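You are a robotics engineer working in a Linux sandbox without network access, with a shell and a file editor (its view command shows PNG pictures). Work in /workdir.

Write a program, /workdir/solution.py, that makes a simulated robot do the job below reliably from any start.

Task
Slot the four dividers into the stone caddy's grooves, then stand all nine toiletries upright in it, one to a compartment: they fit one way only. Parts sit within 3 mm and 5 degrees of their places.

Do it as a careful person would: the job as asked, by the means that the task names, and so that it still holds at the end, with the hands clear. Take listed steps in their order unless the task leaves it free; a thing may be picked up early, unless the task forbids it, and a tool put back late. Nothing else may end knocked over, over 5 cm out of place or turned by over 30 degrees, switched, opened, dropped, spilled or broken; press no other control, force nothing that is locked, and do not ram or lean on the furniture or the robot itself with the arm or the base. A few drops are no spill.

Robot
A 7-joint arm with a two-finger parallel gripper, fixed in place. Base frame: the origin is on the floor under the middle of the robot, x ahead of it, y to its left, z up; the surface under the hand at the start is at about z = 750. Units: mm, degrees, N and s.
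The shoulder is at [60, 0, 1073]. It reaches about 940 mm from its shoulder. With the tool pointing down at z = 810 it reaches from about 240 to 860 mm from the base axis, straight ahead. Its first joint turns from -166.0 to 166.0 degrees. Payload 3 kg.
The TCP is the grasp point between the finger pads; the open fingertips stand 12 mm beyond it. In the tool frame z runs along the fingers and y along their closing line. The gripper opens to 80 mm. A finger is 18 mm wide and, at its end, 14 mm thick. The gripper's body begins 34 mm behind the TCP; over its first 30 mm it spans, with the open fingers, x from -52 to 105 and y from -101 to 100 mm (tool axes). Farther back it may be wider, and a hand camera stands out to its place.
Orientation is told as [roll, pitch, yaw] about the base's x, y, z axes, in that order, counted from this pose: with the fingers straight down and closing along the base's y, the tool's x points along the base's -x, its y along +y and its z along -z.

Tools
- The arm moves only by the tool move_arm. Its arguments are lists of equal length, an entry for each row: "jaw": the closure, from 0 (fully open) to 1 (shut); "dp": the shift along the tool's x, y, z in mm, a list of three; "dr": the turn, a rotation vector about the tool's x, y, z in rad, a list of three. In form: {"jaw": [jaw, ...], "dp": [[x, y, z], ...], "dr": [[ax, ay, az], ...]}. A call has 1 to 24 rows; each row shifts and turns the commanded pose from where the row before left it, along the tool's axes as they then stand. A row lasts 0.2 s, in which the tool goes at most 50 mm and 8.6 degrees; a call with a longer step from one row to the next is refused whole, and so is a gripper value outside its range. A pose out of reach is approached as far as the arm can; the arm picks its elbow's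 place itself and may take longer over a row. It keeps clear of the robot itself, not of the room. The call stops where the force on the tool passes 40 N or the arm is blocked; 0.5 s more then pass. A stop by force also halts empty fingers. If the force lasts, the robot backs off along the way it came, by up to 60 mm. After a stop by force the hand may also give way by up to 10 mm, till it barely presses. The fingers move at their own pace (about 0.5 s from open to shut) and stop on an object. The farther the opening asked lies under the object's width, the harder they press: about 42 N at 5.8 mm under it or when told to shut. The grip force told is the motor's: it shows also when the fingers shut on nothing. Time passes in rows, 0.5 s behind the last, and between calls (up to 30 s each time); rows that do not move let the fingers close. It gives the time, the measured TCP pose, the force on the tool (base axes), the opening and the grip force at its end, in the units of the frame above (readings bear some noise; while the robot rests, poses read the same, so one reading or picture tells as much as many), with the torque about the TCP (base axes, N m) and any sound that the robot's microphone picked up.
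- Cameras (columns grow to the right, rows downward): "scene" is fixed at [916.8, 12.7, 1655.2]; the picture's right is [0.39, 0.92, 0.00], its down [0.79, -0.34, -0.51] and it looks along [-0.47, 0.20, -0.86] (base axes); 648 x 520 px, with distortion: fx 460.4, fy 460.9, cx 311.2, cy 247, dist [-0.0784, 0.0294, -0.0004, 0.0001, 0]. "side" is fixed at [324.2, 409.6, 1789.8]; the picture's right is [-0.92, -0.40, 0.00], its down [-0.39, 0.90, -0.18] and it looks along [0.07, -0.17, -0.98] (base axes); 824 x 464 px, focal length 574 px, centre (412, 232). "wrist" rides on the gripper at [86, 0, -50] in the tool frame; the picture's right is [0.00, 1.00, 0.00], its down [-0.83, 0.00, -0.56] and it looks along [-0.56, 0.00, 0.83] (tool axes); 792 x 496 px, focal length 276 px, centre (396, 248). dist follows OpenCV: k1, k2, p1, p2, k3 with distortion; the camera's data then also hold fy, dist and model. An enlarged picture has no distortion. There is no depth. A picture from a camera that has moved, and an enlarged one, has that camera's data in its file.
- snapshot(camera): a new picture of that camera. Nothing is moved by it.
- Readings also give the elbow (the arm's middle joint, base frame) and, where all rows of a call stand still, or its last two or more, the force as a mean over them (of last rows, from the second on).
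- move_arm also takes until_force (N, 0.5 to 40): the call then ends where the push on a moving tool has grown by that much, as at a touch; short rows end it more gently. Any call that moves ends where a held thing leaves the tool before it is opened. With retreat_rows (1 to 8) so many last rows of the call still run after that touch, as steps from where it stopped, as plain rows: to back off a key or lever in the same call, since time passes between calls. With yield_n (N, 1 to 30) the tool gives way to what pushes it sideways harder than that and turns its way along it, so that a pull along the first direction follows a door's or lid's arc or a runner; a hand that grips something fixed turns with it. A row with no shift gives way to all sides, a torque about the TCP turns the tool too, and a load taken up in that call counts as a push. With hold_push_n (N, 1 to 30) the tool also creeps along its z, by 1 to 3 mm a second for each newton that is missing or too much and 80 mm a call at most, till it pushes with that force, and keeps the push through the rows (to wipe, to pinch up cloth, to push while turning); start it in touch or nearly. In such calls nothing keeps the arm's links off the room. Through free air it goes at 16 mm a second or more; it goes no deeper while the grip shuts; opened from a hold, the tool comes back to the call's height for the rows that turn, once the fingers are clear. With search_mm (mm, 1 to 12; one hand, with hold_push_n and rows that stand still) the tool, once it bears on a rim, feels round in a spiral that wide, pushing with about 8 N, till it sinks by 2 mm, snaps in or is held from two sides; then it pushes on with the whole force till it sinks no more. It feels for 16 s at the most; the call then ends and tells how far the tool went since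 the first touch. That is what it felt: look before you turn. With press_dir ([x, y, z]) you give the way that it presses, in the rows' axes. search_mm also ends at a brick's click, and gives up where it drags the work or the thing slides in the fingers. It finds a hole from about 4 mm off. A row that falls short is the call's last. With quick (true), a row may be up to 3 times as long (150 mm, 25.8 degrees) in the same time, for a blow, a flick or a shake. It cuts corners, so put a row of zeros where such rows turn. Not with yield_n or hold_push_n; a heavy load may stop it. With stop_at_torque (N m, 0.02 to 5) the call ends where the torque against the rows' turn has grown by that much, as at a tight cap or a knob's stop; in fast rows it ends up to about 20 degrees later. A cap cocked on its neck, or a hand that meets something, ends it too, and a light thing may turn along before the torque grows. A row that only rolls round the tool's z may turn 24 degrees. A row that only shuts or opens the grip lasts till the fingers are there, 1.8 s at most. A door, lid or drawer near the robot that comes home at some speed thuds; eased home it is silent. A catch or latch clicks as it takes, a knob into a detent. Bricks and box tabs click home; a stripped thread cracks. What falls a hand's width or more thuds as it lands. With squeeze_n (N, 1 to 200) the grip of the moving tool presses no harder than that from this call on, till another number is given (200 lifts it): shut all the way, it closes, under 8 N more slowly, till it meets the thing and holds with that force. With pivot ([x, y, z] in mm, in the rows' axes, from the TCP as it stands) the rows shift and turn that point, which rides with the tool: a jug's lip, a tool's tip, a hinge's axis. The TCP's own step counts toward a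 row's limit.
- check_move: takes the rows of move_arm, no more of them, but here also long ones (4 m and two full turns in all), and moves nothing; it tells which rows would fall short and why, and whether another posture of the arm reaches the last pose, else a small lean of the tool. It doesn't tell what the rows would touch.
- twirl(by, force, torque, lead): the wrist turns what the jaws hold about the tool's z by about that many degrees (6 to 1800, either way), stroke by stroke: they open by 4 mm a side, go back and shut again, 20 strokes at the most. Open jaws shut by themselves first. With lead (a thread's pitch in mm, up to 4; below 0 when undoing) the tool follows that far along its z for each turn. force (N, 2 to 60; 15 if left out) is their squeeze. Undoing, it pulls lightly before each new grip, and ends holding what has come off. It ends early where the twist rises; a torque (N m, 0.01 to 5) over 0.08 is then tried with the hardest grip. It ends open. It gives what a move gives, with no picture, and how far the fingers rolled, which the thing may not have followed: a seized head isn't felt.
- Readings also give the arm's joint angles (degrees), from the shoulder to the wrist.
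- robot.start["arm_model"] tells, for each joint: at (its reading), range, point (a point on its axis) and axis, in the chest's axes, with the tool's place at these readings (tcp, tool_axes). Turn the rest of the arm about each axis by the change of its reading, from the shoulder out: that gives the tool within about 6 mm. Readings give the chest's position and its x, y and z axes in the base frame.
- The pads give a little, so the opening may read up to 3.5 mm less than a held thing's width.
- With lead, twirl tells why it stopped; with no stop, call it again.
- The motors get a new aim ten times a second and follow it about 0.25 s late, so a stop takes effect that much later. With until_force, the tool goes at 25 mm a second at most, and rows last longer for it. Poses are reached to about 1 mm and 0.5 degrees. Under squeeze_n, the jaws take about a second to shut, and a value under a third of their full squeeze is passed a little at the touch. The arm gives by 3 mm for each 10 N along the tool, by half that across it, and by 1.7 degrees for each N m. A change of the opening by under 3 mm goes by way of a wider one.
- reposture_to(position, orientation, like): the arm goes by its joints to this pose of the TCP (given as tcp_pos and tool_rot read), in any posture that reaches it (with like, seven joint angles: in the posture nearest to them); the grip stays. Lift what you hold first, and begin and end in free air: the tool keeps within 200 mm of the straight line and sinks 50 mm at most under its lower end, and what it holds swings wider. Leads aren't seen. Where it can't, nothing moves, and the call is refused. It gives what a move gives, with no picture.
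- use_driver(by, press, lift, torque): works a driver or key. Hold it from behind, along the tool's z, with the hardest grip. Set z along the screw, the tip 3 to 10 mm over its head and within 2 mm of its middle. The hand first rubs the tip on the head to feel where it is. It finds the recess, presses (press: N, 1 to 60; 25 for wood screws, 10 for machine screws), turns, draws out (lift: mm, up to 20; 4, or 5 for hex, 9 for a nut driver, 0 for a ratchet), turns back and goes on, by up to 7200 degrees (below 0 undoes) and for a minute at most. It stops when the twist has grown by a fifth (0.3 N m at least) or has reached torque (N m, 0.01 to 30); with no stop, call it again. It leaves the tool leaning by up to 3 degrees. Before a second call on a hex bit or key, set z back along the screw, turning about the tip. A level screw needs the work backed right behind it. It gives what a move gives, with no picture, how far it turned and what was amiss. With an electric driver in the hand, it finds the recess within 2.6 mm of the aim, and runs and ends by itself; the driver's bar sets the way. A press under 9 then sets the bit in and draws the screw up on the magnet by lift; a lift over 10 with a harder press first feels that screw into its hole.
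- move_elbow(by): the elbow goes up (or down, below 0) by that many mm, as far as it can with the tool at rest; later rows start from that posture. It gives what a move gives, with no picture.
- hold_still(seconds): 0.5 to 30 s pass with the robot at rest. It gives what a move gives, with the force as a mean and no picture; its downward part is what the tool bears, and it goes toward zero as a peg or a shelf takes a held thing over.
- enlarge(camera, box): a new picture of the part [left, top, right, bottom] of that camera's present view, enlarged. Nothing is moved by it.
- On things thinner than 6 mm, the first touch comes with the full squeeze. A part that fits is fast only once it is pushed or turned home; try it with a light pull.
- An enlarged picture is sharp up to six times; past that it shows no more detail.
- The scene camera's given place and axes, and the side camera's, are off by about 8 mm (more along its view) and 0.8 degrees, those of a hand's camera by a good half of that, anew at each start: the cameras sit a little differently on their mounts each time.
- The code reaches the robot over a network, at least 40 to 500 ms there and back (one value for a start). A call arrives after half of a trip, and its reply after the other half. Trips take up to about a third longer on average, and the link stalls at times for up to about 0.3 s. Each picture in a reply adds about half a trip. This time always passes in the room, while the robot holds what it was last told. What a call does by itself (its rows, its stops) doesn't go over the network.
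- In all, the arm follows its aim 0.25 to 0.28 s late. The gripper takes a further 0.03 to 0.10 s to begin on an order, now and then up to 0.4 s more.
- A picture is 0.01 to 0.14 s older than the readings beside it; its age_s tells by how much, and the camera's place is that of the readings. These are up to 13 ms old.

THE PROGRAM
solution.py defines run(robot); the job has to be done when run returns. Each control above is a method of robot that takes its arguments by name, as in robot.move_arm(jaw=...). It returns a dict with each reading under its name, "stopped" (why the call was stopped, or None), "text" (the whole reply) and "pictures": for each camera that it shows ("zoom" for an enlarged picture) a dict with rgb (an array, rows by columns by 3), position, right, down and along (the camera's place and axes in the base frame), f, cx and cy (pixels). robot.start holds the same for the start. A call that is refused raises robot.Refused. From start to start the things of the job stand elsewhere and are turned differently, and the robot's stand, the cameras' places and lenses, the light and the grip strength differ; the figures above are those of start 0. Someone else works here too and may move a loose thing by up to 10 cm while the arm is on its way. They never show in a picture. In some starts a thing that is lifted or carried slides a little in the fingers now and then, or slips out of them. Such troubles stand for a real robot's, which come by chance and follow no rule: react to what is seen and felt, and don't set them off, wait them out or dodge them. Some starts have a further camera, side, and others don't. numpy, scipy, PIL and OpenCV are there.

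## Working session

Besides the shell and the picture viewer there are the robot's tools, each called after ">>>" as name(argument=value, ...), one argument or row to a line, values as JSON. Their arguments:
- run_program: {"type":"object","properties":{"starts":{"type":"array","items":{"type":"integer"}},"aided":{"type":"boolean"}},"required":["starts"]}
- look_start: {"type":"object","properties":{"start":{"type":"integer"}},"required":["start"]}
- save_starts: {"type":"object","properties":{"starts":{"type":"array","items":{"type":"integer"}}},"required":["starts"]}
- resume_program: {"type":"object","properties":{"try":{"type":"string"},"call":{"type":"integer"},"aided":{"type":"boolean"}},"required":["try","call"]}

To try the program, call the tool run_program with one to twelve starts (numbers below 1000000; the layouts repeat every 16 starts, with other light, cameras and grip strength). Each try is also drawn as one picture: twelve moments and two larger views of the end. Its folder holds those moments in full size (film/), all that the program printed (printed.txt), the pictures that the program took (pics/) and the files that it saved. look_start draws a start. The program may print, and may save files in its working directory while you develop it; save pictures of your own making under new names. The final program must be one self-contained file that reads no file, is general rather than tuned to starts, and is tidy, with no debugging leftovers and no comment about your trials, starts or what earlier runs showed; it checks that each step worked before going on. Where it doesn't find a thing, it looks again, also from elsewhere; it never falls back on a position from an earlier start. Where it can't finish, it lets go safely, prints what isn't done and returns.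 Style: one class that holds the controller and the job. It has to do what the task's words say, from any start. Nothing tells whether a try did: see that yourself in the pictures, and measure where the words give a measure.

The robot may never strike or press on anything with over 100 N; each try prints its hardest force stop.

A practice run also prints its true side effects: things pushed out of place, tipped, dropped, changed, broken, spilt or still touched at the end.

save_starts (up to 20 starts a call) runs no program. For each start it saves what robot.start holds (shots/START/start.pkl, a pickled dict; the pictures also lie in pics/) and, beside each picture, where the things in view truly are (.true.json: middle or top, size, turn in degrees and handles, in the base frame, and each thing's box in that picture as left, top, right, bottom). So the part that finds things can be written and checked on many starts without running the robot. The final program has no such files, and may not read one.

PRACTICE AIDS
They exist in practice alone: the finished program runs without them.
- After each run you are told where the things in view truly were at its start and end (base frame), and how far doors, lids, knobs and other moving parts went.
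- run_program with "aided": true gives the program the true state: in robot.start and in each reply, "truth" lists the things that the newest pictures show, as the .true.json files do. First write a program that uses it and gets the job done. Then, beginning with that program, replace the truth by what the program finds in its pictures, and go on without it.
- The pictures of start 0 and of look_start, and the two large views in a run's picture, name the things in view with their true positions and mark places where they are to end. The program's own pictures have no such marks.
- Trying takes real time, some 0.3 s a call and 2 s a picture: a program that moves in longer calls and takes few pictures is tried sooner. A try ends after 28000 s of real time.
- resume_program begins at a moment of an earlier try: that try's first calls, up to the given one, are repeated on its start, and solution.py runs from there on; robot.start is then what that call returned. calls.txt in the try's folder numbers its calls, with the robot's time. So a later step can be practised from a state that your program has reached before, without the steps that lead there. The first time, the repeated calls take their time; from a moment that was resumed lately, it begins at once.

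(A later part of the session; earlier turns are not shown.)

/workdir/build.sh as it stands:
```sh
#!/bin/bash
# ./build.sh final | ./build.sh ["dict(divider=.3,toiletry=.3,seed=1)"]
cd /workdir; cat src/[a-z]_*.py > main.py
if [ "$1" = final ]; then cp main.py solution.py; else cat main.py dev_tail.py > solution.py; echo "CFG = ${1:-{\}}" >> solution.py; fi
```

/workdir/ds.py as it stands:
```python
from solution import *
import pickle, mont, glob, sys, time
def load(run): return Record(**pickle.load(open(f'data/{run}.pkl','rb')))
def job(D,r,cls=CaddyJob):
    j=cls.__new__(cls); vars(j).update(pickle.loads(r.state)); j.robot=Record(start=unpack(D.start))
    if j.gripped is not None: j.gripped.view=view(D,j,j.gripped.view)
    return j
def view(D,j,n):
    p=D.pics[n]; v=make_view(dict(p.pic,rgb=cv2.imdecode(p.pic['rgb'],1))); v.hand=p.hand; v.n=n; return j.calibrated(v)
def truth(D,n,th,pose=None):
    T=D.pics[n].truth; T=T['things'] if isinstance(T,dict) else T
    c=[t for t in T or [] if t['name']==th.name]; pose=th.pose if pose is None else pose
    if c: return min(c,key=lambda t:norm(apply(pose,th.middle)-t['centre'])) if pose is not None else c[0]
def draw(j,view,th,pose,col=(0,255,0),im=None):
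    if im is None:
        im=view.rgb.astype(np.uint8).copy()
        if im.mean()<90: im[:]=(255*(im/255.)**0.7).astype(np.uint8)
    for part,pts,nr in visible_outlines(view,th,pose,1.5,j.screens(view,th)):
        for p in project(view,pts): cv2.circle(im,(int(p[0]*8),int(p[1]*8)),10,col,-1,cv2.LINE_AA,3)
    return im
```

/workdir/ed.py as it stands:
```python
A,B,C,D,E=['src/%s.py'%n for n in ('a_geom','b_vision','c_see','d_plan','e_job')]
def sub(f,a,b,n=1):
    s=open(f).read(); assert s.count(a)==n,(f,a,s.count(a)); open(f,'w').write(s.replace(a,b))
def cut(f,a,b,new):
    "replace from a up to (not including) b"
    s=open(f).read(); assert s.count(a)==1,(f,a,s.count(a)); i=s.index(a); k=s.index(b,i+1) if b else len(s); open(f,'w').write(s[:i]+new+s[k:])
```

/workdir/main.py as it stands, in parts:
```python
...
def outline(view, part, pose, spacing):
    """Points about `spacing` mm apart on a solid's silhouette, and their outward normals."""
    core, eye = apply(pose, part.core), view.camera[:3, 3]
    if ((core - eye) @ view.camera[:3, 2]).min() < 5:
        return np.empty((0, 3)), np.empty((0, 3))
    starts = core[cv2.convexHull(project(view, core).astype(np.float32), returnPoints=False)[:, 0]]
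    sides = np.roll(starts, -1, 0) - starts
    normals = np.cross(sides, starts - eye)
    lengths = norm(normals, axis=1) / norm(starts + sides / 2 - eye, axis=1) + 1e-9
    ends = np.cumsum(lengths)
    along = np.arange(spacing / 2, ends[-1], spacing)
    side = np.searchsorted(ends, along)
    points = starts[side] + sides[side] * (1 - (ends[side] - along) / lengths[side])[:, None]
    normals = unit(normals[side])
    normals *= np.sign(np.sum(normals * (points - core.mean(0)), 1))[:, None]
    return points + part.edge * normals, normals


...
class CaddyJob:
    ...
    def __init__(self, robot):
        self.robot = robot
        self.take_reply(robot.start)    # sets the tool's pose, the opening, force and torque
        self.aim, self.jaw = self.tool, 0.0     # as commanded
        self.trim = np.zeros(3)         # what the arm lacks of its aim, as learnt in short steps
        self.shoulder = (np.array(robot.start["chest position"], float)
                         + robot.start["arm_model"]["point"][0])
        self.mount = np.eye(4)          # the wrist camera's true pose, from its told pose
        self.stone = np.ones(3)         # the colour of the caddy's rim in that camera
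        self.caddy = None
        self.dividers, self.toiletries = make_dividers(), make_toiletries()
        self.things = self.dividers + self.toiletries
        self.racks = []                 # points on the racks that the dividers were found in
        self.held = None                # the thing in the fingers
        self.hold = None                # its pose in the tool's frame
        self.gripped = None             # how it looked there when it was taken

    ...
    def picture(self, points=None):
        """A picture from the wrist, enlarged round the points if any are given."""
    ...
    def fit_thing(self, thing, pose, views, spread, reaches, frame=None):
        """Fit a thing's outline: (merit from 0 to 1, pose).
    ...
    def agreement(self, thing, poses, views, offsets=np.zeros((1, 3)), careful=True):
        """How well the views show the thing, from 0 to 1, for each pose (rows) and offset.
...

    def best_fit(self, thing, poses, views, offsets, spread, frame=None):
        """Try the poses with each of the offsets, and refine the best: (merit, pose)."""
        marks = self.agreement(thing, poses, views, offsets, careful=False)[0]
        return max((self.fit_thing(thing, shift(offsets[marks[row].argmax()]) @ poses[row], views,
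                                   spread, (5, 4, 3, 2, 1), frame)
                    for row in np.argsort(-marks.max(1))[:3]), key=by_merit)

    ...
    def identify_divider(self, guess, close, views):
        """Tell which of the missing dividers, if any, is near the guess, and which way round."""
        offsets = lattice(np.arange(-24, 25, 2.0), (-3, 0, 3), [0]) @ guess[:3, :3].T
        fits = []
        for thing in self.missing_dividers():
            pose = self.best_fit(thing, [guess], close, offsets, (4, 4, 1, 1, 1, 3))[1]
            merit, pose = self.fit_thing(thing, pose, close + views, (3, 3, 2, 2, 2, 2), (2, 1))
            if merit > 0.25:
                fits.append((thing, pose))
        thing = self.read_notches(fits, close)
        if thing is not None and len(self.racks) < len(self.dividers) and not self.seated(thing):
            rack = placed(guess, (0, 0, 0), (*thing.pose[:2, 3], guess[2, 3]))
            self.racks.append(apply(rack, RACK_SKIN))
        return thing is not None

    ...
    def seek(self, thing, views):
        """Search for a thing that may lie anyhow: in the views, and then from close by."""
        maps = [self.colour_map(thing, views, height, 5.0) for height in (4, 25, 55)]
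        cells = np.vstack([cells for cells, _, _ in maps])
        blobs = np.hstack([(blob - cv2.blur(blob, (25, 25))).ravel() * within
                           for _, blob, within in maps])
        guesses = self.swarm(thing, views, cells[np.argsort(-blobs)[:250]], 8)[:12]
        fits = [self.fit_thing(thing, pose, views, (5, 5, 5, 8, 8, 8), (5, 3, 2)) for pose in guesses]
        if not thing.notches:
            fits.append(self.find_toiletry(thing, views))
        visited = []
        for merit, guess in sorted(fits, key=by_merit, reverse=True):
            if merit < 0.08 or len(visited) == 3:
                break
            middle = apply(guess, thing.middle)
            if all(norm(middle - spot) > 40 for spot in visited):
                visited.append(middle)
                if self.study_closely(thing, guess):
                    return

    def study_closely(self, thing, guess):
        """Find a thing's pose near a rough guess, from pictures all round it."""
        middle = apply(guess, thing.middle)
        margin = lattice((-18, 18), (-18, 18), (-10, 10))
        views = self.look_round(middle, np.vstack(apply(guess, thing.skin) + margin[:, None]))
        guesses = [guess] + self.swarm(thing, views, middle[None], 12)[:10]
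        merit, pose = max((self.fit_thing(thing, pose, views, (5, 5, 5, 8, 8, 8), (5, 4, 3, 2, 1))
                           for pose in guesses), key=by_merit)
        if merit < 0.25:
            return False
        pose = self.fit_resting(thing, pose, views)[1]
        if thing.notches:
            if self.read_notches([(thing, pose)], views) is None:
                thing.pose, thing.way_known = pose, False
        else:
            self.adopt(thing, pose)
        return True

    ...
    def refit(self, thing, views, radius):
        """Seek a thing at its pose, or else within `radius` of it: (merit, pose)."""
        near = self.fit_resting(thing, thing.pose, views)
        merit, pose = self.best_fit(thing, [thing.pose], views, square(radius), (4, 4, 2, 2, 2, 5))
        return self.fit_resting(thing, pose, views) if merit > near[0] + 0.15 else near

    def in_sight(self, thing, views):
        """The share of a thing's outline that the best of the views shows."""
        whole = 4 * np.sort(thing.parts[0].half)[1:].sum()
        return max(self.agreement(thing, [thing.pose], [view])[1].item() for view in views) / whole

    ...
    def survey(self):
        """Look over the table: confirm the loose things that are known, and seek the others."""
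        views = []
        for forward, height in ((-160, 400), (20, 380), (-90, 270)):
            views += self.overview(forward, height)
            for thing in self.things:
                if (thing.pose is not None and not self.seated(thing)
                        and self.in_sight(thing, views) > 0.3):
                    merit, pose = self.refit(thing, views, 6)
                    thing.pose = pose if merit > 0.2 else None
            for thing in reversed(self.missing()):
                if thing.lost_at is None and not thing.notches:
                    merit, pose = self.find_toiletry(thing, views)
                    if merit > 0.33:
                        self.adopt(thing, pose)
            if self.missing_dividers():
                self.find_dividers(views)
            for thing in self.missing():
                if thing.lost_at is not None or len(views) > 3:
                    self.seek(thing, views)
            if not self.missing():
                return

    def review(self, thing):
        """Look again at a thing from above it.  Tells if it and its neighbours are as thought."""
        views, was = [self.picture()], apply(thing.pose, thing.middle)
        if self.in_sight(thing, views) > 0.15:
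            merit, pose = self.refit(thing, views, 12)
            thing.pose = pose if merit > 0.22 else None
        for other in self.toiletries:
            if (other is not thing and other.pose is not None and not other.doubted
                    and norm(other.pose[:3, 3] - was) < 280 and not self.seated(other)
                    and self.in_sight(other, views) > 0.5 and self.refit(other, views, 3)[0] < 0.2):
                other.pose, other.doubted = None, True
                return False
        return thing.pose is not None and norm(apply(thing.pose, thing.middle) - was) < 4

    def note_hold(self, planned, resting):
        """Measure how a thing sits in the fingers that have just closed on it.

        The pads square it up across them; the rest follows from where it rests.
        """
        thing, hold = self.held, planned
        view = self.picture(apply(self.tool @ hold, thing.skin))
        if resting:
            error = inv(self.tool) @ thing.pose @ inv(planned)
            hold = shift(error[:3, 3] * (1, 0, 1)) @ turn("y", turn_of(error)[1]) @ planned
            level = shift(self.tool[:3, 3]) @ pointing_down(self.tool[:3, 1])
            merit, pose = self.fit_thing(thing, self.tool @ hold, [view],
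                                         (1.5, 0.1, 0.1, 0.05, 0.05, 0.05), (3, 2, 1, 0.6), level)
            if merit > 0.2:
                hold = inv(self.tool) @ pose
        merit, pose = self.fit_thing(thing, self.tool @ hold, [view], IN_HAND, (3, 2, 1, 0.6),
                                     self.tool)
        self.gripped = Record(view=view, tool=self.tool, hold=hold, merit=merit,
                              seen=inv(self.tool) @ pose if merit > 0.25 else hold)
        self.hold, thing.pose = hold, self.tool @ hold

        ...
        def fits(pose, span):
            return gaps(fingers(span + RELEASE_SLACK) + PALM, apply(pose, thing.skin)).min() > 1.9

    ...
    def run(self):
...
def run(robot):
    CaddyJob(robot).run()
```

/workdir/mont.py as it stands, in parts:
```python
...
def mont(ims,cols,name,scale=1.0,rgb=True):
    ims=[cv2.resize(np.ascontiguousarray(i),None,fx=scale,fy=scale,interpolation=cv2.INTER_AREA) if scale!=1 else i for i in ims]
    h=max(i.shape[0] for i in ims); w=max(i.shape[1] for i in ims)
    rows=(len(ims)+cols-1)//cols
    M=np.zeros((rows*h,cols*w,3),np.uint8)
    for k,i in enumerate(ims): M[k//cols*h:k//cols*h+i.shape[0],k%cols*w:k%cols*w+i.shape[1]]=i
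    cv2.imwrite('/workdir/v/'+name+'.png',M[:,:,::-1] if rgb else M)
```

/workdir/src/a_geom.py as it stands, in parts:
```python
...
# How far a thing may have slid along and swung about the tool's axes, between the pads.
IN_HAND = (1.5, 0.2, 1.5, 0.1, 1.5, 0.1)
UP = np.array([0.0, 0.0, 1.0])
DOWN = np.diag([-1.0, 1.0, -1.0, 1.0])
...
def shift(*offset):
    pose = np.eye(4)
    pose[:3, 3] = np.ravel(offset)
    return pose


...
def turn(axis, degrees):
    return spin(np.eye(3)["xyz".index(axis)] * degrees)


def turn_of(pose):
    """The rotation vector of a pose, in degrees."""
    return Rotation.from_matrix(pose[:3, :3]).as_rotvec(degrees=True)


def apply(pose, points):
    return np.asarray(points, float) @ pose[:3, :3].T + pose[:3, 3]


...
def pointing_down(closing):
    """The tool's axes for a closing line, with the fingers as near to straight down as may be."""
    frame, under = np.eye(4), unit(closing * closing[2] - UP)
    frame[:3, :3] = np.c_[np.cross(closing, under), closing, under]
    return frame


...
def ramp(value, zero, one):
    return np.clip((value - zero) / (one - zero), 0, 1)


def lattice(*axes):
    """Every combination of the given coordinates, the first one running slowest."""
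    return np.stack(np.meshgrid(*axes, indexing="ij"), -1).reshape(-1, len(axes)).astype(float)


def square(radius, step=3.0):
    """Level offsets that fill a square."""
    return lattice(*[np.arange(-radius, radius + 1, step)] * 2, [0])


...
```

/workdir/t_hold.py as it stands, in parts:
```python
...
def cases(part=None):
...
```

```bash
cd /workdir; grep -n -A32 "MOVE scent" runs/013_start2/out.txt | cut -c1-210 | head -64; grep -A8 "MOVE lip" runs/013_start5/out.txt | cut -c1-210 | head -14
```

```text
102:#518 p71 t841 MOVE scent bottle to [-50. -51.  10.] up 1.0 cost 0.2 tilt 0/0 w 18/30 tcp [ 0. -0. 78.] cpu 0
103-#520 p72 t844   refit scent bottle 0.83 [-234.7  -14.9   -0. ] tilt 0.0 yaw 130.6 ERR [ 0.2 -0.1 -1. ] ttilt 0
104-#530 p73 t858   grip 0.79 d [-0.1  0.   0.2] [-0.   0.1  0. ] seen [ 1.3 -0.1 -0.4] [-0.1 -1.   0. ] w 17.6 F [-0.1  0.3 -0.4]  130.7 ERR [ 0.   0.1 -0.9] ttilt 0
105-#533 p74 t864   hold 0.01 0.21 0.26 0.24 local [-0.2  0.3  1.7] [ 0.1 -0.  -0. ]  179.8 ERR [30.6  0.5 11.6] ttilt 34
106-#562 p74 t904   lower True steps 27 off [  0.9  -0.2 -11. ] F [-0.1  0.2  0.7] maxlat 0.7 maxT 0.10  
107-#566 p75 t910   refit scent bottle 0.02 [-48.9 -50.4  10. ] tilt 0.0 yaw 178.4 ERR [60.1  0.8  8. ] ttilt 45
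108-#575 p79 t928   closely scent bottle False guess [-50. -51.  10.] tilt 0.0 yaw 180.0 ERR [59.   0.3  8. ] ttilt 45 -> None True
109-#589 p86 t960   closely scent bottle True guess [-111.2  -43.2   38.1] tilt 152.1 yaw -3.7 ERR [-2.2  7.9 -8.9] ttilt 45 -> [-109.6  -50.9   46. ] tilt 45.2 yaw 179.9 ERR [-0.6  0.3 -1.1] ttilt 45 True
110-#589 p86 t960   seek scent bottle [-109.6  -50.9   46. ] tilt 45.2 yaw 179.9 ERR [-0.6  0.3 -1.1] ttilt 45 cpu 7
111-#589 p86 t960 survey rose=0.61 talc=0.60 hair=0.65 F:scen=0.18
112-      scent bottle [-109.6  -50.9   46. ] tilt 45.2 yaw 179.9 ERR [-0.6  0.3 -1.1] ttilt 45 True
113:#589 p86 t960 MOVE scent bottle to [-337.1 -109.1   -9. ] up 1.0 cost 6.7 tilt 20/25 w 18/30 tcp [ 5.7  0.  81.6] cpu 0
114-#591 p87 t965   refit scent bottle 0.54 [-110.1  -50.8   46.3] tilt 44.7 yaw 179.9 ERR [-1.1  0.3 -0.8] ttilt 45
115-#601 p88 t979   grip 0.49 d [ 1.2 -0.1 -0.7] [ 0.  -0.2  0. ] seen [-0.7 -0.   0.7] [-0. -0.  0.] w 17.4 F [ 0.  -0.   0.1]  -179.9 ERR [ 0.7  0.5 -1. ] ttilt 45
116-#604 p89 t986   hold 0.45 local [ 0.5  0.  -0.2] [ 0.  -0.8  0. ]  120.1 ERR [-0.  -0.6  0.2] ttilt 0
117-#613 p89 t999   lower True steps 7 off [ 0.6 -0.1  0.8] F [-0.8 -0.8  6. ] maxlat 1.1 maxT 0.10  
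118:#617 p90 t1004 MOVE scent bottle to [-50. -51.  10.] up 1.0 cost 0.3 tilt 0/0 w 18/30 tcp [-0.  0. 78.] cpu 0
119-#619 p91 t1007   refit scent bottle 0.50 [-338.1 -107.5   -9. ] tilt 0.0 yaw 119.7 ERR [ 0.1  0.  -1. ] ttilt 0
120-#629 p92 t1022   grip 0.49 d [-0.2 -0.  -0. ] [ 0.  0. -0.] seen [ 0.9  0.  -0.3] [ 0.  -0.7  0. ] w 17.2 F [-0.2  0.2  0.3]  119.8 ERR [ 0.1 -0.  -0.9] ttilt 0
121-#632 p93 t1029   hold 0.00 0.41 0.26 0.26 local [ 0.8 -0.3  0. ] [ 0.   1.4 -0. ] SLID [-2.9  0.2 14.3] [ -0.4 -42.4  -0.3]  -171.9 ERR [-0.8  1.   3.1] ttilt 35
122-#635 p94 t1037   hold 0.01 0.22 0.27 0.24 local [ 1.9  0.5 -2.5] [-0.1  4.6 -0. ]  157.9 ERR [ 6.7 -9.8 23. ] ttilt 8
123-#637 p95 t1040   hold 0.00 0.30 0.20 0.20 local [-0.7 -0.2 -0.5] [ 0.   0.1 -0. ] SLID [12.2 -0.2 -8.4] [ -0.2 -39.   -0.1]  156.7 ERR [  8.3 -13.5  24.6] ttilt 34
124-   #638 STOP stopped in row 8: the held thing left the tool F [-0.6, 0.0, -0.4] w 0.1
125-Setback: the scent bottle slipped out of the fingers.
126-#656 p102 t1077   closely scent bottle True guess [-329.7  -75.4    3.7] tilt 89.3 yaw 13.0 ERR [-0.6  0.2 -0.3] ttilt 90 -> [-329.5  -74.8    3.6] tilt 90.0 yaw 12.5 ERR [-0.4  0.8 -0.5] ttilt 90 True
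127-#656 p102 t1077   seek scent bottle [-329.5  -74.8    3.6] tilt 90.0 yaw 12.5 ERR [-0.4  0.8 -0.5] ttilt 90 cpu 6
128-#656 p102 t1077 survey rose=0.58 talc=0.61 hair=0.67 F:scen=0.51
129-      scent bottle [-329.5  -74.8    3.6] tilt 90.0 yaw 12.5 ERR [-0.4  0.8 -0.5] ttilt 90 True
130:#656 p102 t1077 MOVE scent bottle to [-271.2  -98.5   12.5] up 0.0 cost 74.6 tilt 0/0 w 18/30 tcp [-0.  4. 76.] cpu 1
131-#658 p103 t1084   refit scent bottle 0.82 [-329.4  -74.7    3.5] tilt 90.0 yaw 12.6 ERR [-0.3  0.9 -0.5] ttilt 90
132-#668 p104 t1100   grip 0.33 d [-0.3  0.   0.3] [-0.  -0.2  0. ] seen [ 0.3 -0.  -0.1] [ 0.  -0.8  0. ] w 16.8 F [-0.  -0.2  0. ]  12.5 ERR [-1.1  1.8 -1.4] ttilt 90
133-#671 p105 t1108   hold 0.33 local [ 0.  -0.  -0.1] [ 0.   0.1 -0. ]  119.6 ERR [-0.9 -1.1 -1.3] ttilt 90
134-#680 p105 t1122   lower True steps 7 off [-0.2  0.   0. ] F [ 0.2 -0.5  3.1] maxlat 0.5 maxT 0.06  
135:#684 p106 t1128 MOVE scent bottle to [-257.1  -61.1    0. ] up 1.0 cost 19.9 tilt 53/37 w 43/55 tcp [-0.  10.5 38. ] cpu 1
136-#688 p107 t1139   refit scent bottle 0.86 [-231.4  -74.9   12.5] tilt 90.0 yaw 120.2 ERR [-0.4  0.9 -0.5] ttilt 90
137-#698 p108 t1155   grip 0.84 d [0.9 0.  0.7] [-0. -0.  0.] seen [ 0.5 -0.1 -0.5] [-0.  -0.2  0. ] w 42.6 F [0.1 0.1 0. ]  120.4 ERR [-0.1  0.1 -1.5] ttilt 90
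138-#702 p109 t1166   hold 0.78 local [-0.6 -0.   0.2] [-0.   0.8  0. ] SLID [-0.6 -0.   0.2] [-0.   0.8  0. ]  -60.4 ERR [-0.6 -0.5 -0.9] ttilt 0
139-#711 p109 t1181   lower True steps 7 off [-0.7  0.9  0.4] F [-0.2 -0.   3.4] maxlat 0.3 maxT 0.07  
140:#715 p110 t1186 MOVE scent bottle to [-50. -51.  10.] up 1.0 cost 0.3 tilt 0/0 w 18/30 tcp [-0. -0. 78.] cpu 0
141-#718 p111 t1193   refit scent bottle 0.68 [-256.2  -60.     0. ] tilt 0.0 yaw -59.4 ERR [-0.1 -0.3 -1. ] ttilt 0
142-#728 p112 t1208   grip 0.63 d [-0.1  0.1  0.2] [-0.   0.1 -0. ] seen [ 1.1  0.  -0.6] [-0.1 -0.8  0. ] w 17.6 F [-0.2 -0.2  0.2]  -59.2 ERR [-0.3 -0.5 -0.9] ttilt 0
143-#731 p113 t1215   hold 0.63 local [-0.1 -0.1  0.1] [ 0.   0.2 -0. ]  -0.2 ERR [ 0.1  0.2 -0.7] ttilt 0
144-#754 p113 t1246   lower True steps 21 off [-0.7  0.3  0.2] F [-0.5 -1.1  4.6] maxlat 1.2 maxT 0.04  
145-#758 p114 t1252   refit scent bottle 0.52 [-50.8 -50.4  10. ] tilt 0.0 yaw 1.1 ERR [ 0.2 -0.1 -1. ] ttilt 0
146-#758 p114 t1252 MOVE rose water bottle to [  7. -51.  10.] up 1.0 cost 3.7 tilt 20/20 w 20/32 tcp [ 0.  0. 95.] cpu 0
147-#761 p115 t1258   refit rose water bottle 0.46 [-108.   127.9   -9. ] tilt 0.0 yaw 163.7 ERR [-0.5  0.  -1. ] ttilt 0
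148-#771 p116 t1272   grip 0.36 d [ 0.2 -0.1  1.6] [ 0.   0.2 -0. ] seen [-0.7 -0.   0.3] [0.  0.3 0. ] w 19.4 F [-0.2  0.  -0.1]  164.0 ERR [-0.1  0.2 -1.1] ttilt 0
149-#774 p117 t1279   hold 0.25 0.17 0.15 0.13 local [ 1.5  0.  -0.4] [-0.1 -0.5 -0. ] SLID [ 1.5  0.  -0.4] [-0.1 -0.5 -0. ]  -180.0 ERR [-0.2  0.9 -0.7] ttilt 0
150-#796 p117 t1312   lower True steps 20 off [ 0.8 -0.   0.8] F [-0.1  0.3  3.2] maxlat 0.5 maxT 0.06  
151-#800 p118 t1316   refit rose water bottle 0.40 [  6.1 -51.1  10. ] tilt 0.0 yaw 179.6 ERR [ 0.1  0.4 -1.1] ttilt 0
152-#800 p118 t1316 MOVE talc tin to [  7. -13.  10.] up 1.0 cost 1.7 tilt 0/0 w 26/38 tcp [  0.   0. 112.] cpu 0
153-#803 p119 t1324   refit talc tin 0.87 [-368.6   36.9   -9. ] tilt 0.0 yaw 149.6 ERR [ 0.2  0.3 -1. ] ttilt 0
154-#813 p120 t1337   grip 0.83 d [-0.4 -0.2  0.3] [ 0.1  0.2 -0. ] seen [ 1.  -0.  -0.3] [ 0.1 -0.6 -0. ] w 25.5 F [-0.2  0.1  0.2]  149.7 ERR [ 0.2  0.5 -0.9] ttilt 0
155-#817 p121 t1346   hold 0.78 local [-0.5  0.   0.1] [-0.   0.4 -0. ]  -179.8 ERR [ 0.1  0.3 -0.9] ttilt 0
156-#840 p121 t1380   lower True steps 21 off [ 1.  -0.1 -0.1] F [-1.2 -0.4  4. ] maxlat 1.2 maxT 0.07  
157-#844 p122 t1386   refit talc tin 0.69 [  6. -13.  10.] tilt 0.0 yaw -179.6 ERR [-0.1  0.4 -1. ] ttilt 0
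158-#844 p122 t1386 MOVE hair oil bottle to [-50. -13.  10.] up 1.0 cost 0.4 tilt 0/0 w 20/32 tcp [  0.   0. 113.] cpu 0
159-#846 p123 t1390   refit hair oil bottle 0.70 [-223.7 -185.1   -0. ] tilt 0.0 yaw 5.1 ERR [ 0.6  0.7 -1. ] ttilt 0
160-#856 p124 t1402   grip 0.65 d [-0.3 -0.1  0.1] [0. 0. 0.] seen [-0.4 -0.1 -0.2] [-0.   0.3  0. ] w 19.6 F [0.3 0.2 0.2]  5.1 ERR [ 0.5  0.8 -1. ] ttilt 0
161-#859 p125 t1409   hold 0.54 local [ 1.2  0.1 -0.4] [ 0.  -0.5 -0. ] SLID [ 1.2  0.1 -0.4] [ 0.  -0.5 -0. ]  -14.9 ERR [ 1.4  0.  -1.2] ttilt 0
162-#882 p125 t1443   lower True steps 21 off [-0.2  0.4  0.3] F [0.5 0.5 4.5] maxlat 0.8 maxT 0.08  
163-#886 p126 t1448   refit hair oil bottle 0.56 [-50.6 -12.6  10. ] tilt 0.0 yaw -15.5 ERR [ 0.3  0.7 -1. ] ttilt 0
164-Done: four dividers and nine toiletries are in the caddy.
165-calls 886 pics 126 sim 1448.2 real 1948 cpu 55
#320 p53 t543 MOVE lip balm to [-222.3  202.9    3.5] up 0.0 cost 78.0 tilt 0/0 w 25/37 tcp [-0.  4. 54.] cpu 1
#323 p54 t551   refit lip balm 0.71 [-333.  -171.7    3.5] tilt 90.0 yaw -91.8 ERR [-0.6  0.5 -0.5] ttilt 90
#333 p55 t568   grip 0.54 d [-1.2 -0.2 -0.1] [0.  0.1 0.1] seen [-0.6 -0.1  0.5] [ 0.  -0.5  0.2] w 23.7 F [-0.  -0.   0.3]  -91.6 ERR [ 0.6 -0.7 -0.6] ttilt 90
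#337 p56 t577   hold 0.01 0.27 0.03 0.27 local [-0.5 -0.  -0.2] [ 0.   0.8 -0.2]  45.2 ERR [ 0.2 16.6 34.6] ttilt 10
   #339 STOP stopped in row 11: touch F [0.0, -0.8, 0.8] w 23.4
#339 p56 t584   lower False
Setback: the arm didn't get there (None).
#341 p57 t585   hold 0.01 0.24 0.12 0.22 local [ 1.4  0.3 -1. ] [-0.  -0.6 -0.2]  45.2 ERR [ 1.5 19.5 33.7] ttilt 5
   #342 STOP stopped in row 2: the force on the tool passed its limit at 52 N (the readings are from after the stop) F [-0.6, -0.2, 3.4] w 23.7
--
#375 p72 t658 MOVE lip balm to [ 57. -51.  10.] up 1.0 cost 0.3 tilt 0/0 w 25/37 tcp [-0.  0. 52.] cpu 0
#377 p73 t665   refit lip balm 0.64 [-189.7  172.1   -9. ] tilt 0.0 yaw -124.2 ERR [ 0.1 -0.3 -1. ] ttilt 0
#387 p74 t681   grip 0.71 d [-0.1  0.   0.3] [-0.  -0.2  0. ] seen [-1.1 -0.   0.1] [-0.   2.4  0. ] w 24.2 F [0.  0.  0.4]  -124.0 ERR [ 0.4  0.3 -1. ] ttilt 0
#390 p75 t688   hold 0.79 local [ 0.1  0.  -0. ] [ 0.   0.2 -0. ]  -149.9 ERR [ 1.  -0.  -1.2] ttilt 0
```

```bash
cd /workdir; python - <<'E'
from ed import *
sub(A,'''IN_HAND = (1.5, 0.2, 1.5, 0.1, 1.5, 0.1)
''','''IN_HAND, UNMOVED = (1.5, 0.2, 1.5, 0.1, 1.5, 0.1), (0.1, 0.1, 0.1, 0.05, 0.05, 0.05)
# The merit of a fit, from 0 to 1: enough to look closer, to confirm a pose, to take a new one.
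HINTED, CONFIRMED, FOUND = 0.17, 0.38, 0.5
''')
sub(C,'''    def best_fit(self, thing, poses, views, offsets, spread, frame=None):''','''    def best_fit(self, thing, poses, views, offsets, spread, frame=None, count=3):''')
sub(C,"for row in np.argsort(-marks.max(1))[:3]), key=by_merit)","for row in np.argsort(-marks.max(1))[:count]), key=by_merit)")
sub(C,'''            if merit > 0.25:
                fits.append((thing, pose))''','''            if merit > CONFIRMED:
                fits.append((thing, pose))''')
sub(C,"if merit < 0.08 or len(visited) == 3:","if merit < HINTED or len(visited) == 3:")
sub(C,'''        if merit < 0.25:
            return False
        pose = self.fit_resting''','''        if merit < CONFIRMED:
            return False
        pose = self.fit_resting''')
sub(C,"thing.pose = pose if merit > 0.2 else None","thing.pose = pose if merit > CONFIRMED else None")
sub(C,"if merit > 0.33:","if merit > FOUND:")
sub(C,"thing.pose = pose if merit > 0.22 else None","thing.pose = pose if merit > CONFIRMED else None")
sub(C,"and self.in_sight(other, views) > 0.5 and self.refit(other, views, 3)[0] < 0.2):","and self.in_sight(other, views) > 0.5\n                    and self.refit(other, views, 3)[0] < CONFIRMED):")
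cut(C,'    def note_hold(self',None,'''    def still_there(self, thing):
        views = [self.picture()]
        return (self.in_sight(thing, views) < 0.15
                or self.fit_thing(thing, thing.pose, views, (1,) * 6, (3, 2, 1))[0] > 0.7 * CONFIRMED)

    def fit_hold(self, hold, views, spread):
        """Fit the held thing in the tool's frame: (merit, hold)."""
        merit, pose = self.fit_thing(self.held, self.tool @ hold, views, spread, (3, 2, 1, 0.6),
                                     self.tool)
        return merit, inv(self.tool) @ pose

    def search_hold(self, views):
        """Seek the held thing wherever it may have slid and swung to: (merit, hold)."""
        holds = [shift(slide) @ turn("y", pitch) @ self.hold
                 for slide in lattice((-15, 0, 15), [0], (-15, 0, 15)) for pitch in range(-100, 101, 4)]
        slides = square(7.5, 2.5)[:, [0, 2, 1]] @ self.tool[:3, :3].T
        pose = self.best_fit(self.held, self.tool @ np.array(holds), views, slides,
                             (4, 0.3, 4, 0.2, 4, 0.2), self.tool, 12)[1]
        return self.fit_hold(inv(self.tool) @ pose, views, IN_HAND)

    def note_hold(self, planned, resting):
        """Measure how a thing sits in the fingers that have just closed on it.

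        The pads square it up across them; the rest follows from where it rests.
        """
        thing, self.hold = self.held, planned
        views = [self.picture(apply(self.tool @ planned, thing.skin))]
        if resting:
            error = inv(self.tool) @ thing.pose @ inv(planned)
            self.hold = shift(error[:3, 3] * (1, 0, 1)) @ turn("y", turn_of(error)[1]) @ planned
            level = shift(self.tool[:3, 3]) @ pointing_down(self.tool[:3, 1])
            merit, pose = self.fit_thing(thing, self.tool @ self.hold, views,
                                         (1.5, 0.1, 0.1, 0.05, 0.05, 0.05), (3, 2, 1, 0.6), level)
            if merit > CONFIRMED:
                self.hold = inv(self.tool) @ pose
        merit, seen = self.fit_hold(self.hold, views, IN_HAND)
        self.sighting = Record(merit=merit, seen=seen if merit > CONFIRMED else self.hold)
        thing.pose = self.tool @ self.hold

    def check_hold(self):
        """See whether the held thing has slid or swung since it was last seen, and allow for it.
        Tells if it could be made out.

        A slight shift is taken relative to the last sighting, so that the fit's own bias cancels.
        """
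        last = self.sighting
        views = [self.picture(apply(self.tool @ self.hold, self.held.skin))]
        unmoved = max(self.fit_hold(hold, views, UNMOVED)[0] for hold in (last.seen, self.hold))
        merit, seen = self.fit_hold(last.seen, views, IN_HAND)
        hold = seen @ inv(last.seen) @ self.hold
        if merit < max(0.9 * last.merit, FOUND):
            found = self.search_hold([self.picture()])[1]
            better, found = self.fit_hold(
                found, [self.picture(apply(self.tool @ found, self.held.skin))], IN_HAND)
            if better > merit + 0.08:
                merit, seen, hold = better, found, found
        if merit > max(unmoved + 0.1, CONFIRMED):
            self.hold, self.sighting = hold, Record(merit=merit, seen=seen)
        self.held.pose = self.tool @ self.hold
        return max(merit, unmoved) > max(0.55 * last.merit, 0.7 * CONFIRMED)
''')
sub(C,"self.gripped = None             # how it looked there when it was taken","self.sighting = None            # how it was last seen there")
E
./build.sh; cat > t_h2.py <<'E'
from t_hold import *
part=int(sys.argv[1]); mode=sys.argv[2]; rng=np.random.default_rng(part); E=[]
for r,j,th,g,v in cases(part):
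    if r.run[:3]=='012' and th.name[:4]=='rose': continue
    tool=j.tool; j.tool=g.tool; m0,seen=j.fit_hold(g.hold,[g.view],IN_HAND); j.tool=tool
    d=np.eye(4)
    if mode!='real':
        if norm(r.slide)>2.2: continue
        s,a=eval(mode); d=inv(shift(tool[2,:3]*-s*np.array([1,0,1]))@turn('y',a*rng.choice([-1,1])))
    j.hold=d@g.hold; j.sighting=Record(merit=m0,seen=d@seen); calls=[]
    j.picture=lambda *a: calls.append(1) or v
    t=time.time(); ok=j.check_hold()
    if mode=='real':
        e=apply(inv(tool),r.true['centre'])-r.slide*0-apply(j.hold,th.middle); ch=j.hold@inv(g.hold); e=apply(j.hold,th.middle)-apply(g.hold,th.middle)-r.slide
        if not ok or norm(r.slide)>2.2 or not np.allclose(ch,np.eye(4)) or len(calls)>1: print(r.run[9:],r.n,th.name[:5],ok,'pics',len(calls),'true',r.slide,'dt %.0f'%r.dt,'err',e,'swing %.1f'%turn_of(ch)[1],'m %.2f->%.2f'%(m0,j.sighting.merit),'cpu %.1f'%(time.time()-t))
    else:
        e=norm(apply(j.hold,th.skin)-apply(g.hold,th.skin),axis=1).max(); E.append((round(float(e),1),th.name[:5],ok))
if E: print(mode,len(E),'median',np.median([e[0] for e in E]),'bad',[e for e in sorted(E)[::-1] if e[0]>2.5][:12])
E
export OMP_NUM_THREADS=1 OPENBLAS_NUM_THREADS=1; time (timeout 550 python t_h2.py 0 real >/tmp/s0.txt 2>&1 & timeout 550 python t_h2.py 1 real > /tmp/s1.txt 2>&1; wait); cat /tmp/s[01].txt
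```

```text
7 210 short True pics 3 true [0.8 0.3 0.3] dt -0 err [-0.8 -0.3 -0.3] swing 0.0 m 0.87->0.87 cpu 0.4
7 252 cold  True pics 1 true [0.1 1.  0.4] dt -0 err [ 1.5 -1.4 -1.1] swing -0.5 m 0.56->0.85 cpu 0.0
19 172 short True pics 3 true [-0.1 -0.2  0. ] dt -0 err [ 0.1  0.2 -0. ] swing 0.0 m 0.90->0.90 cpu 0.4
5 336 lip b True pics 3 true [15.6  0.1 35.1] dt -80 err [ 1.1  0.3 -0.4] swing 78.3 m 0.78->0.80 cpu 0.8
5 340 lip b True pics 3 true [19.1  1.9 33.8] dt -86 err [-1.1 -0.7  0.2] swing 81.2 m 0.78->0.63 cpu 0.7
5 693 hair  True pics 3 true [ 0.7 -0.4 -0.2] dt -0 err [-0.7  0.4  0.2] swing 0.0 m 0.62->0.62 cpu 0.7
5 721 hair  True pics 3 true [-1.1 -0.5 -0. ] dt -0 err [1.1 0.5 0. ] swing -0.0 m 0.75->0.75 cpu 0.7
5 751 hair  True pics 3 true [-0.  -0.3 11.3] dt 1 err [ 0.2 -0.3  0.2] swing 0.2 m 0.85->0.67 cpu 0.8
5 793 hair  True pics 3 true [ 1.1  0.9 11.7] dt 0 err [ 0.6 -0.5 -0.3] swing 1.4 m 0.85->0.71 cpu 0.8
5 834 hair  True pics 3 true [-1.4 -0.2 11.6] dt -1 err [ 1.1  0.2 -0.3] swing -0.6 m 0.85->0.69 cpu 0.8
5 836 hair  True pics 3 true [-1.1  0.5 11.9] dt -0 err [ 0.7 -0.6 -0.5] swing -0.7 m 0.85->0.82 cpu 0.7
5 838 hair  True pics 3 true [-1.1 -0.  11.2] dt 1 err [ 0.7 -0.1  0.2] swing -0.6 m 0.85->0.92 cpu 0.7
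5 841 hair  True pics 3 true [-0.9  0.1 11.4] dt -1 err [ 0.4 -0.2  0. ] swing -0.6 m 0.85->0.91 cpu 0.8
5 875 hair  True pics 3 true [ 0.9 -0.6  0.2] dt -0 err [-0.9  0.6 -0.2] swing -0.0 m 0.77->0.77 cpu 0.8
1 486 nail  True pics 1 true [-2.2 -0.2 -0.1] dt -0 err [2.2 0.2 0.1] swing -0.0 m 0.84->0.84 cpu 0.1
1 652 rose  True pics 1 true [-1.2  0.2 -0.8] dt -0 err [ 0.5 -0.3  0.9] swing -0.6 m 0.75->0.84 cpu 0.1
1 766 hair  True pics 3 true [ 0.2 -0.1  0.6] dt -0 err [-0.2  0.1 -0.6] swing -0.0 m 0.77->0.77 cpu 0.8
2 131 soap  True pics 3 true [-0.2  0.4  0.1] dt -0 err [ 0.2 -0.4 -0.1] swing -0.0 m 0.90->0.90 cpu 0.5
2 229 short True pics 3 true [-1.  -0.9  4.1] dt 4 err [ 0.9  0.9 -1.6] swing -2.6 m 0.85->0.58 cpu 0.4
2 532 scent True pics 3 true [-30.7   0.5  12.5] dt 34 err [ 0.7 -0.3 -5.5] swing -46.8 m 0.88->0.62 cpu 0.7
2 631 scent True pics 3 true [-23.9   0.7   9.6] dt 35 err [ 0.3 -0.2 -5.3] swing -43.0 m 0.70->0.66 cpu 0.7
2 634 scent True pics 3 true [-24.2   0.8  10. ] dt -34 err [ 2.5 -1.3 -4.7] swing -40.4 m 0.70->0.69 cpu 0.7
2 636 scent True pics 3 true [-24.3   0.2   9.7] dt 34 err [ 0.   0.1 -5. ] swing -43.0 m 0.70->0.62 cpu 0.7
2 773 rose  True pics 3 true [ 0.4  0.3 -0.3] dt -0 err [-0.4 -0.3  0.3] swing 0.0 m 0.58->0.58 cpu 0.8
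24 233 short True pics 3 true [-0.2  0.4  0.6] dt -0 err [ 0.2 -0.4 -0.6] swing 0.0 m 0.81->0.81 cpu 0.4
24 411 lip b True pics 3 true [-1.6 -0.6  0.4] dt 1 err [ 1.6  0.6 -0.4] swing 0.0 m 0.87->0.87 cpu 0.7
24 663 rose  True pics 1 true [ 0.  -0.1  0.4] dt 0 err [ 0.3 -0.1 -0.9] swing 0.5 m 0.81->0.77 cpu 0.1
24 839 hair  True pics 3 true [ 0.2  0.  -0.1] dt -0 err [-0.2 -0.   0.1] swing -0.0 m 0.72->0.72 cpu 0.7
real	0m15.075s
user	0m28.113s
sys	0m0.224s
```

```bash
cd /workdir; export OMP_NUM_THREADS=1 OPENBLAS_NUM_THREADS=1; for p in 0 1; do (for m in "(3,0)" "(6,3)" "(12,8)" "(5,25)"; do timeout 250 python t_h2.py $p $m; done > /tmp/s$p.txt 2>&1 &) ; done; sleep 1; while pgrep -f t_h2.py >/dev/null; do sleep 3; done; sleep 2;  while pgrep -f t_h2.py >/dev/null; do sleep 3; done; cat /tmp/s[01].txt | sed "s/np.True_/T/g;s/np.False_/F/g;s/True/T/g;s/'//g"
```

```text
(3,0) 43 median 1.2 bad [(19.9, long , T), (5.0, hair , T), (4.2, nail , T), (3.1, rose , T), (3.0, short, T), (3.0, long , T), (3.0, long , T), (3.0, long , T), (3.0, hair , T), (3.0, hair , T), (2.7, lip b, T)]
(6,3) 43 median 1.2 bad [(22.3, long , T), (10.0, long , T), (9.4, long , T), (8.9, long , T), (8.6, hair , F), (8.2, short, T), (5.2, hair , T), (4.3, short, T), (4.1, nail , T), (4.0, hair , T), (3.2, short, T), (3.1, nail , T)]
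(12,8) 43 median 0.9 bad [(51.4, scent, T), (32.7, hair , T), (32.6, long , T), (19.0, hair , F), (18.7, long , T), (15.9, cold , T), (13.1, hair , T), (5.3, long , T), (5.3, long , T), (4.2, nail , T), (4.1, nail , T), (3.7, long , T)]
(5,25) 43 median 1.6 bad [(148.5, rose , T), (35.6, scent, F), (32.4, long , T), (27.3, hair , F), (24.2, hair , T), (19.6, long , T), (19.2, long , T), (16.9, long , T), (16.0, hair , T), (14.4, cold , T), (5.3, short, T), (5.1, long , T)]
(3,0) 52 median 1.5 bad [(9.6, short, T), (7.2, scent, T), (3.0, short, T), (3.0, short, T), (3.0, rose , T), (3.0, long , T), (3.0, long , T), (3.0, hair , T), (3.0, hair , T), (2.9, short, T), (2.9, long , T), (2.6, nail , T)]
(6,3) 52 median 1.6 bad [(130.6, rose , T), (53.6, scent, T), (35.7, hair , T), (20.6, scent, T), (20.5, long , T), (16.5, rose , T), (13.5, short, T), (10.4, short, T), (10.1, long , T), (9.7, long , T), (8.5, long , T), (7.0, long , T)]
(12,8) 52 median 1.45 bad [(53.6, scent, T), (51.7, long , T), (44.5, hair , T), (44.1, rose , T), (28.9, rose , T), (28.4, long , T), (22.9, long , T), (20.8, scent, T), (16.5, rose , T), (9.0, short, T), (6.5, long , T), (6.0, long , T)]
(5,25) 52 median 1.55 bad [(53.6, scent, T), (50.1, long , T), (44.2, rose , T), (39.8, long , T), (39.4, hair , T), (28.9, rose , T), (19.6, scent, T), (16.5, rose , T), (11.9, short, T), (8.3, long , T), (7.5, short, T), (6.1, short, T)]
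```

```bash
cd /workdir; cat > t_h3.py <<'E'
from t_hold import *
part=int(sys.argv[1]); rng=np.random.default_rng(part); L=[]
for r,j,th,g,v in cases(part):
    if r.run[:3]=='012' and th.name[:4]=='rose' or norm(r.slide)>2.2: continue
    tool=j.tool; j.tool=g.tool; m0,seen=j.fit_hold(g.hold,[g.view],IN_HAND); j.tool=tool
    s,a=6,3; d=inv(shift(tool[2,:3]*-s*np.array([1,0,1]))@turn('y',a*rng.choice([-1,1])))
    j.hold=d@g.hold; j.sighting=Record(merit=m0,seen=d@seen); calls=[]
    j.picture=lambda *a: calls.append(1) or v
    ok=j.check_hold(); e=norm(apply(j.hold,th.skin)-apply(g.hold,th.skin),axis=1).max()
    if e>6:
        mt=j.fit_hold(g.hold,[v],IN_HAND)[0]; mf=j.fit_hold(j.hold,[v],UNMOVED)[0]
        A=[j.agreement(th,[tool@h],[v],careful=False) for h in (g.hold,j.hold)]
        im=draw(j,v,th,tool@g.hold); draw(j,v,th,tool@j.hold,(255,0,0),im); im=cv2.resize(im,(476,298),interpolation=cv2.INTER_AREA)
        cv2.putText(im,'e%.0f ref%.2f true%.2f got%.2f p%d A %.2f/%.0f %.2f/%.0f'%(e,m0,mt,mf,len(calls),A[0][0].item(),A[0][1].item(),A[1][0].item(),A[1][1].item()),(2,14),0,.5,(255,255,255),1); L.append(im)
print(len(L)); mont.mont(L[:16],4,'a')
E
python t_h3.py 1
```

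```text
12
```

View /workdir/v/a.png

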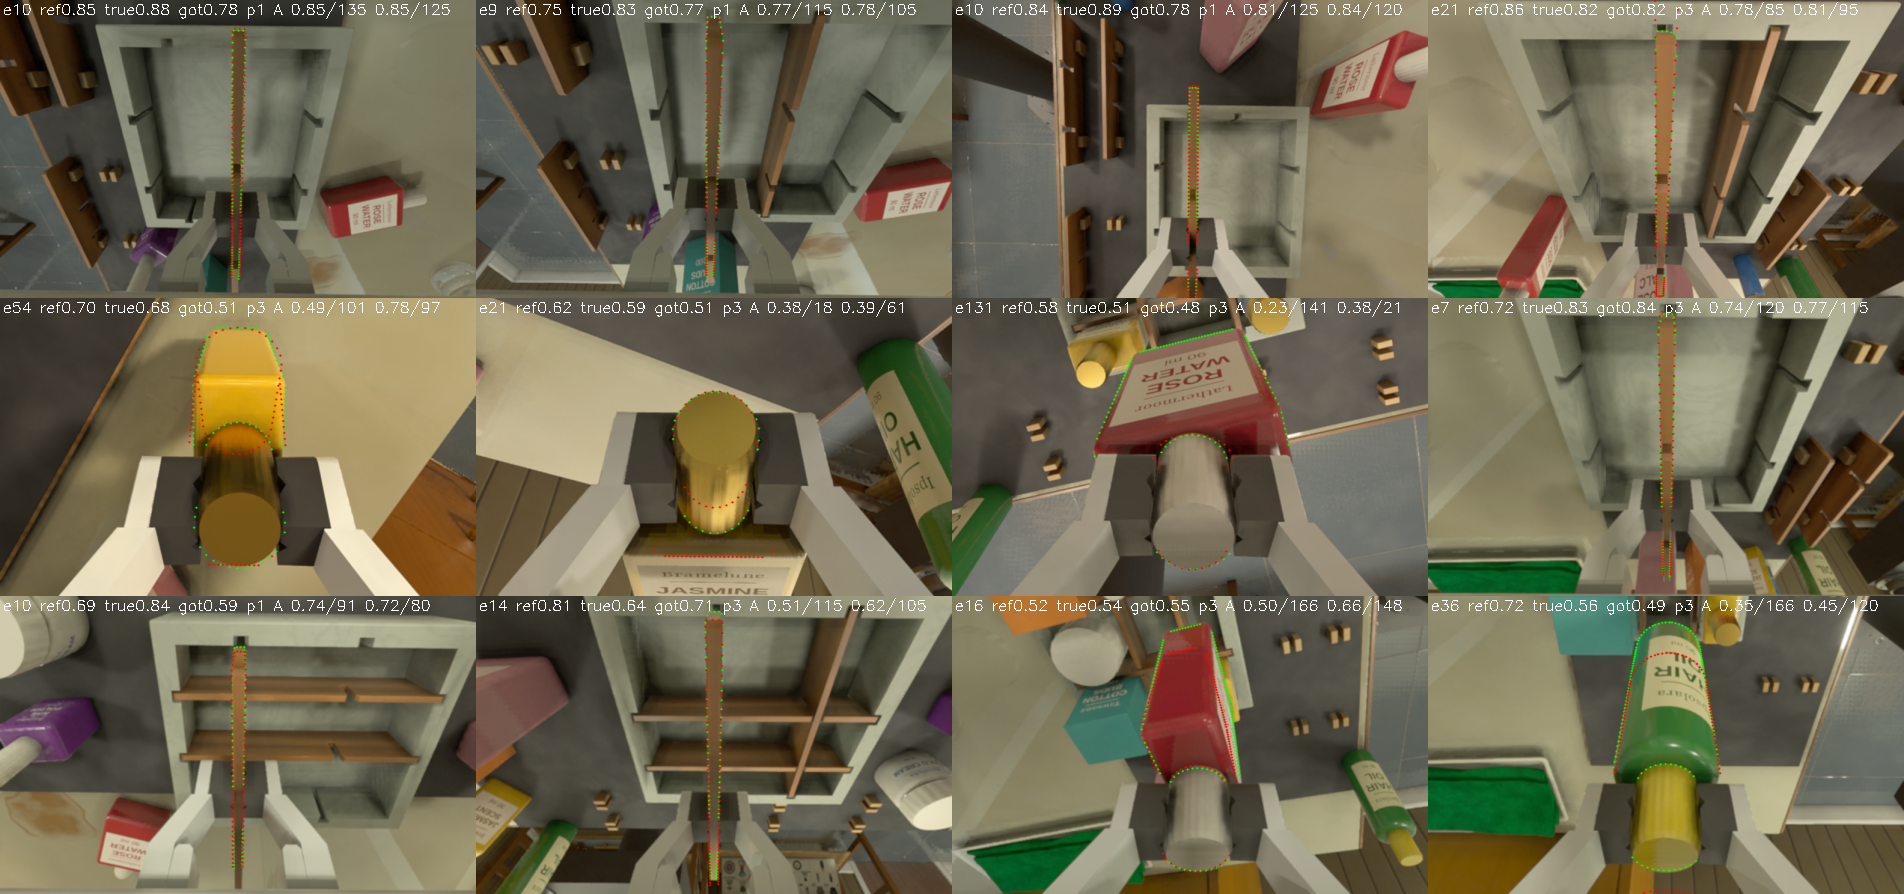

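```bash
cd /workdir; python - <<'E'
from ed import *
sub(B,'''    ends = np.cumsum(lengths)
''','''    if part.colour == "wood":       # a divider's narrow ends tell most, so they get more points
        lengths = np.where(np.abs(sides @ pose[:3, 1]) > 1, np.maximum(lengths, 20), lengths)
    ends = np.cumsum(lengths)
''')
cut(C,'    def search_hold(self','    def note_hold','''    def search_hold(self, view):
        """Seek the held thing wherever it may have slid and swung to: its likeliest hold."""
        thing, downward = self.held, self.tool[2, :3] * (-1, 0, -1)
        holds = np.array([shift(slide) @ turn("y", pitch) @ self.hold
                          for slide in lattice((-15, 0, 15), [0], (-15, 0, 15))
                          for pitch in range(-100, 101, 4)])
        slides = square(7.5, 2.5)[:, [0, 2, 1]]
        marks, lengths = self.agreement(thing, self.tool @ holds, [view],
                                        slides @ self.tool[:3, :3].T, careful=False)
        marks *= ramp(lengths, 0, 100)
        guesses = [shift(slides[marks[row].argmax()]) @ holds[row]
                   for row in np.argsort(-marks.max(1))[:20]]
        guesses += [shift(slide * downward) @ turn("y", pitch) @ self.hold
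                    for slide in range(0, 21, 4) for pitch in range(-12, 13, 4)]

        def rating(fit):
            length = self.agreement(thing, [self.tool @ fit[1]], [view])[1].item()
            swing = abs(turn_of(fit[1] @ inv(self.hold))[1])
            return fit[0] * ramp(length, -60, 100) - 0.05 * ramp(swing, 0, 20)

        return max((self.fit_hold(guess, [view], (3, 0.2, 3, 0.1, 3, 0.1)) for guess in guesses),
                   key=rating)[1]

''')
sub(C,"found = self.search_hold([self.picture()])[1]","found = self.search_hold(self.picture())")
E
./build.sh; cat > syn.sh <<'E'
export OMP_NUM_THREADS=1 OPENBLAS_NUM_THREADS=1
for p in 0 1; do (for m in "$@"; do timeout 280 python t_h2.py $p $m; done > /tmp/s$p.txt 2>&1 ) & done; wait; cat /tmp/s[01].txt | sed "s/np.True_/T/g;s/np.False_/F/g;s/True/T/g;s/'//g"
E
time bash syn.sh "(3,0)" "(6,3)" "(12,8)" "(5,25)"
```

```text
(3,0) 43 median 0.9 bad [(5.0, hair , T), (3.1, rose , T), (3.0, long , T), (3.0, long , T), (2.9, long , T), (2.7, lip b, T)]
(6,3) 43 median 1.1 bad [(19.3, long , T), (9.4, long , T), (9.0, long , T), (9.0, long , T), (9.0, long , T), (5.6, short, T), (4.8, hair , T), (4.2, short, T), (3.1, nail , T), (2.7, short, T), (2.7, lip b, T)]
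(12,8) 43 median 1.2 bad [(19.0, long , T), (15.9, cold , T), (4.8, hair , T), (4.2, long , T), (3.5, short, T), (2.7, lip b, T), (2.6, short, T)]
(5,25) 43 median 1.3 bad [(31.1, hair , T), (17.5, long , T), (7.3, rose , T), (5.2, long , T), (4.8, hair , T), (4.3, long , T), (2.7, lip b, T)]
(3,0) 52 median 1.3 bad [(7.2, short, T), (7.2, scent, T), (3.1, long , T), (3.0, rose , T), (3.0, hair , T), (2.9, long , T), (2.6, nail , T), (2.6, long , T), (2.6, long , T)]
(6,3) 52 median 1.3 bad [(45.7, hair , T), (20.0, scent, T), (9.7, long , T), (9.5, long , T), (8.5, long , T), (8.4, short, T), (7.2, short, T), (4.4, lip b, T), (3.6, short, T), (3.6, short, T), (3.3, nail , T), (3.0, rose , T)]
(12,8) 52 median 1.35 bad [(50.7, hair , T), (19.8, scent, T), (8.4, short, T), (8.4, short, T), (7.7, long , T), (6.5, lip b, T), (4.6, long , T), (3.5, nail , T), (3.2, rose , T)]
(5,25) 52 median 1.3 bad [(43.9, rose , T), (40.3, hair , T), (34.8, rose , T), (32.3, rose , T), (30.6, scent, T), (25.9, short, T), (25.7, long , T), (25.6, long , T), (22.0, scent, T), (11.1, short, T), (10.9, long , T), (8.3, short, T)]
real	3m28.608s
user	6m9.066s
sys	0m0.922s
```

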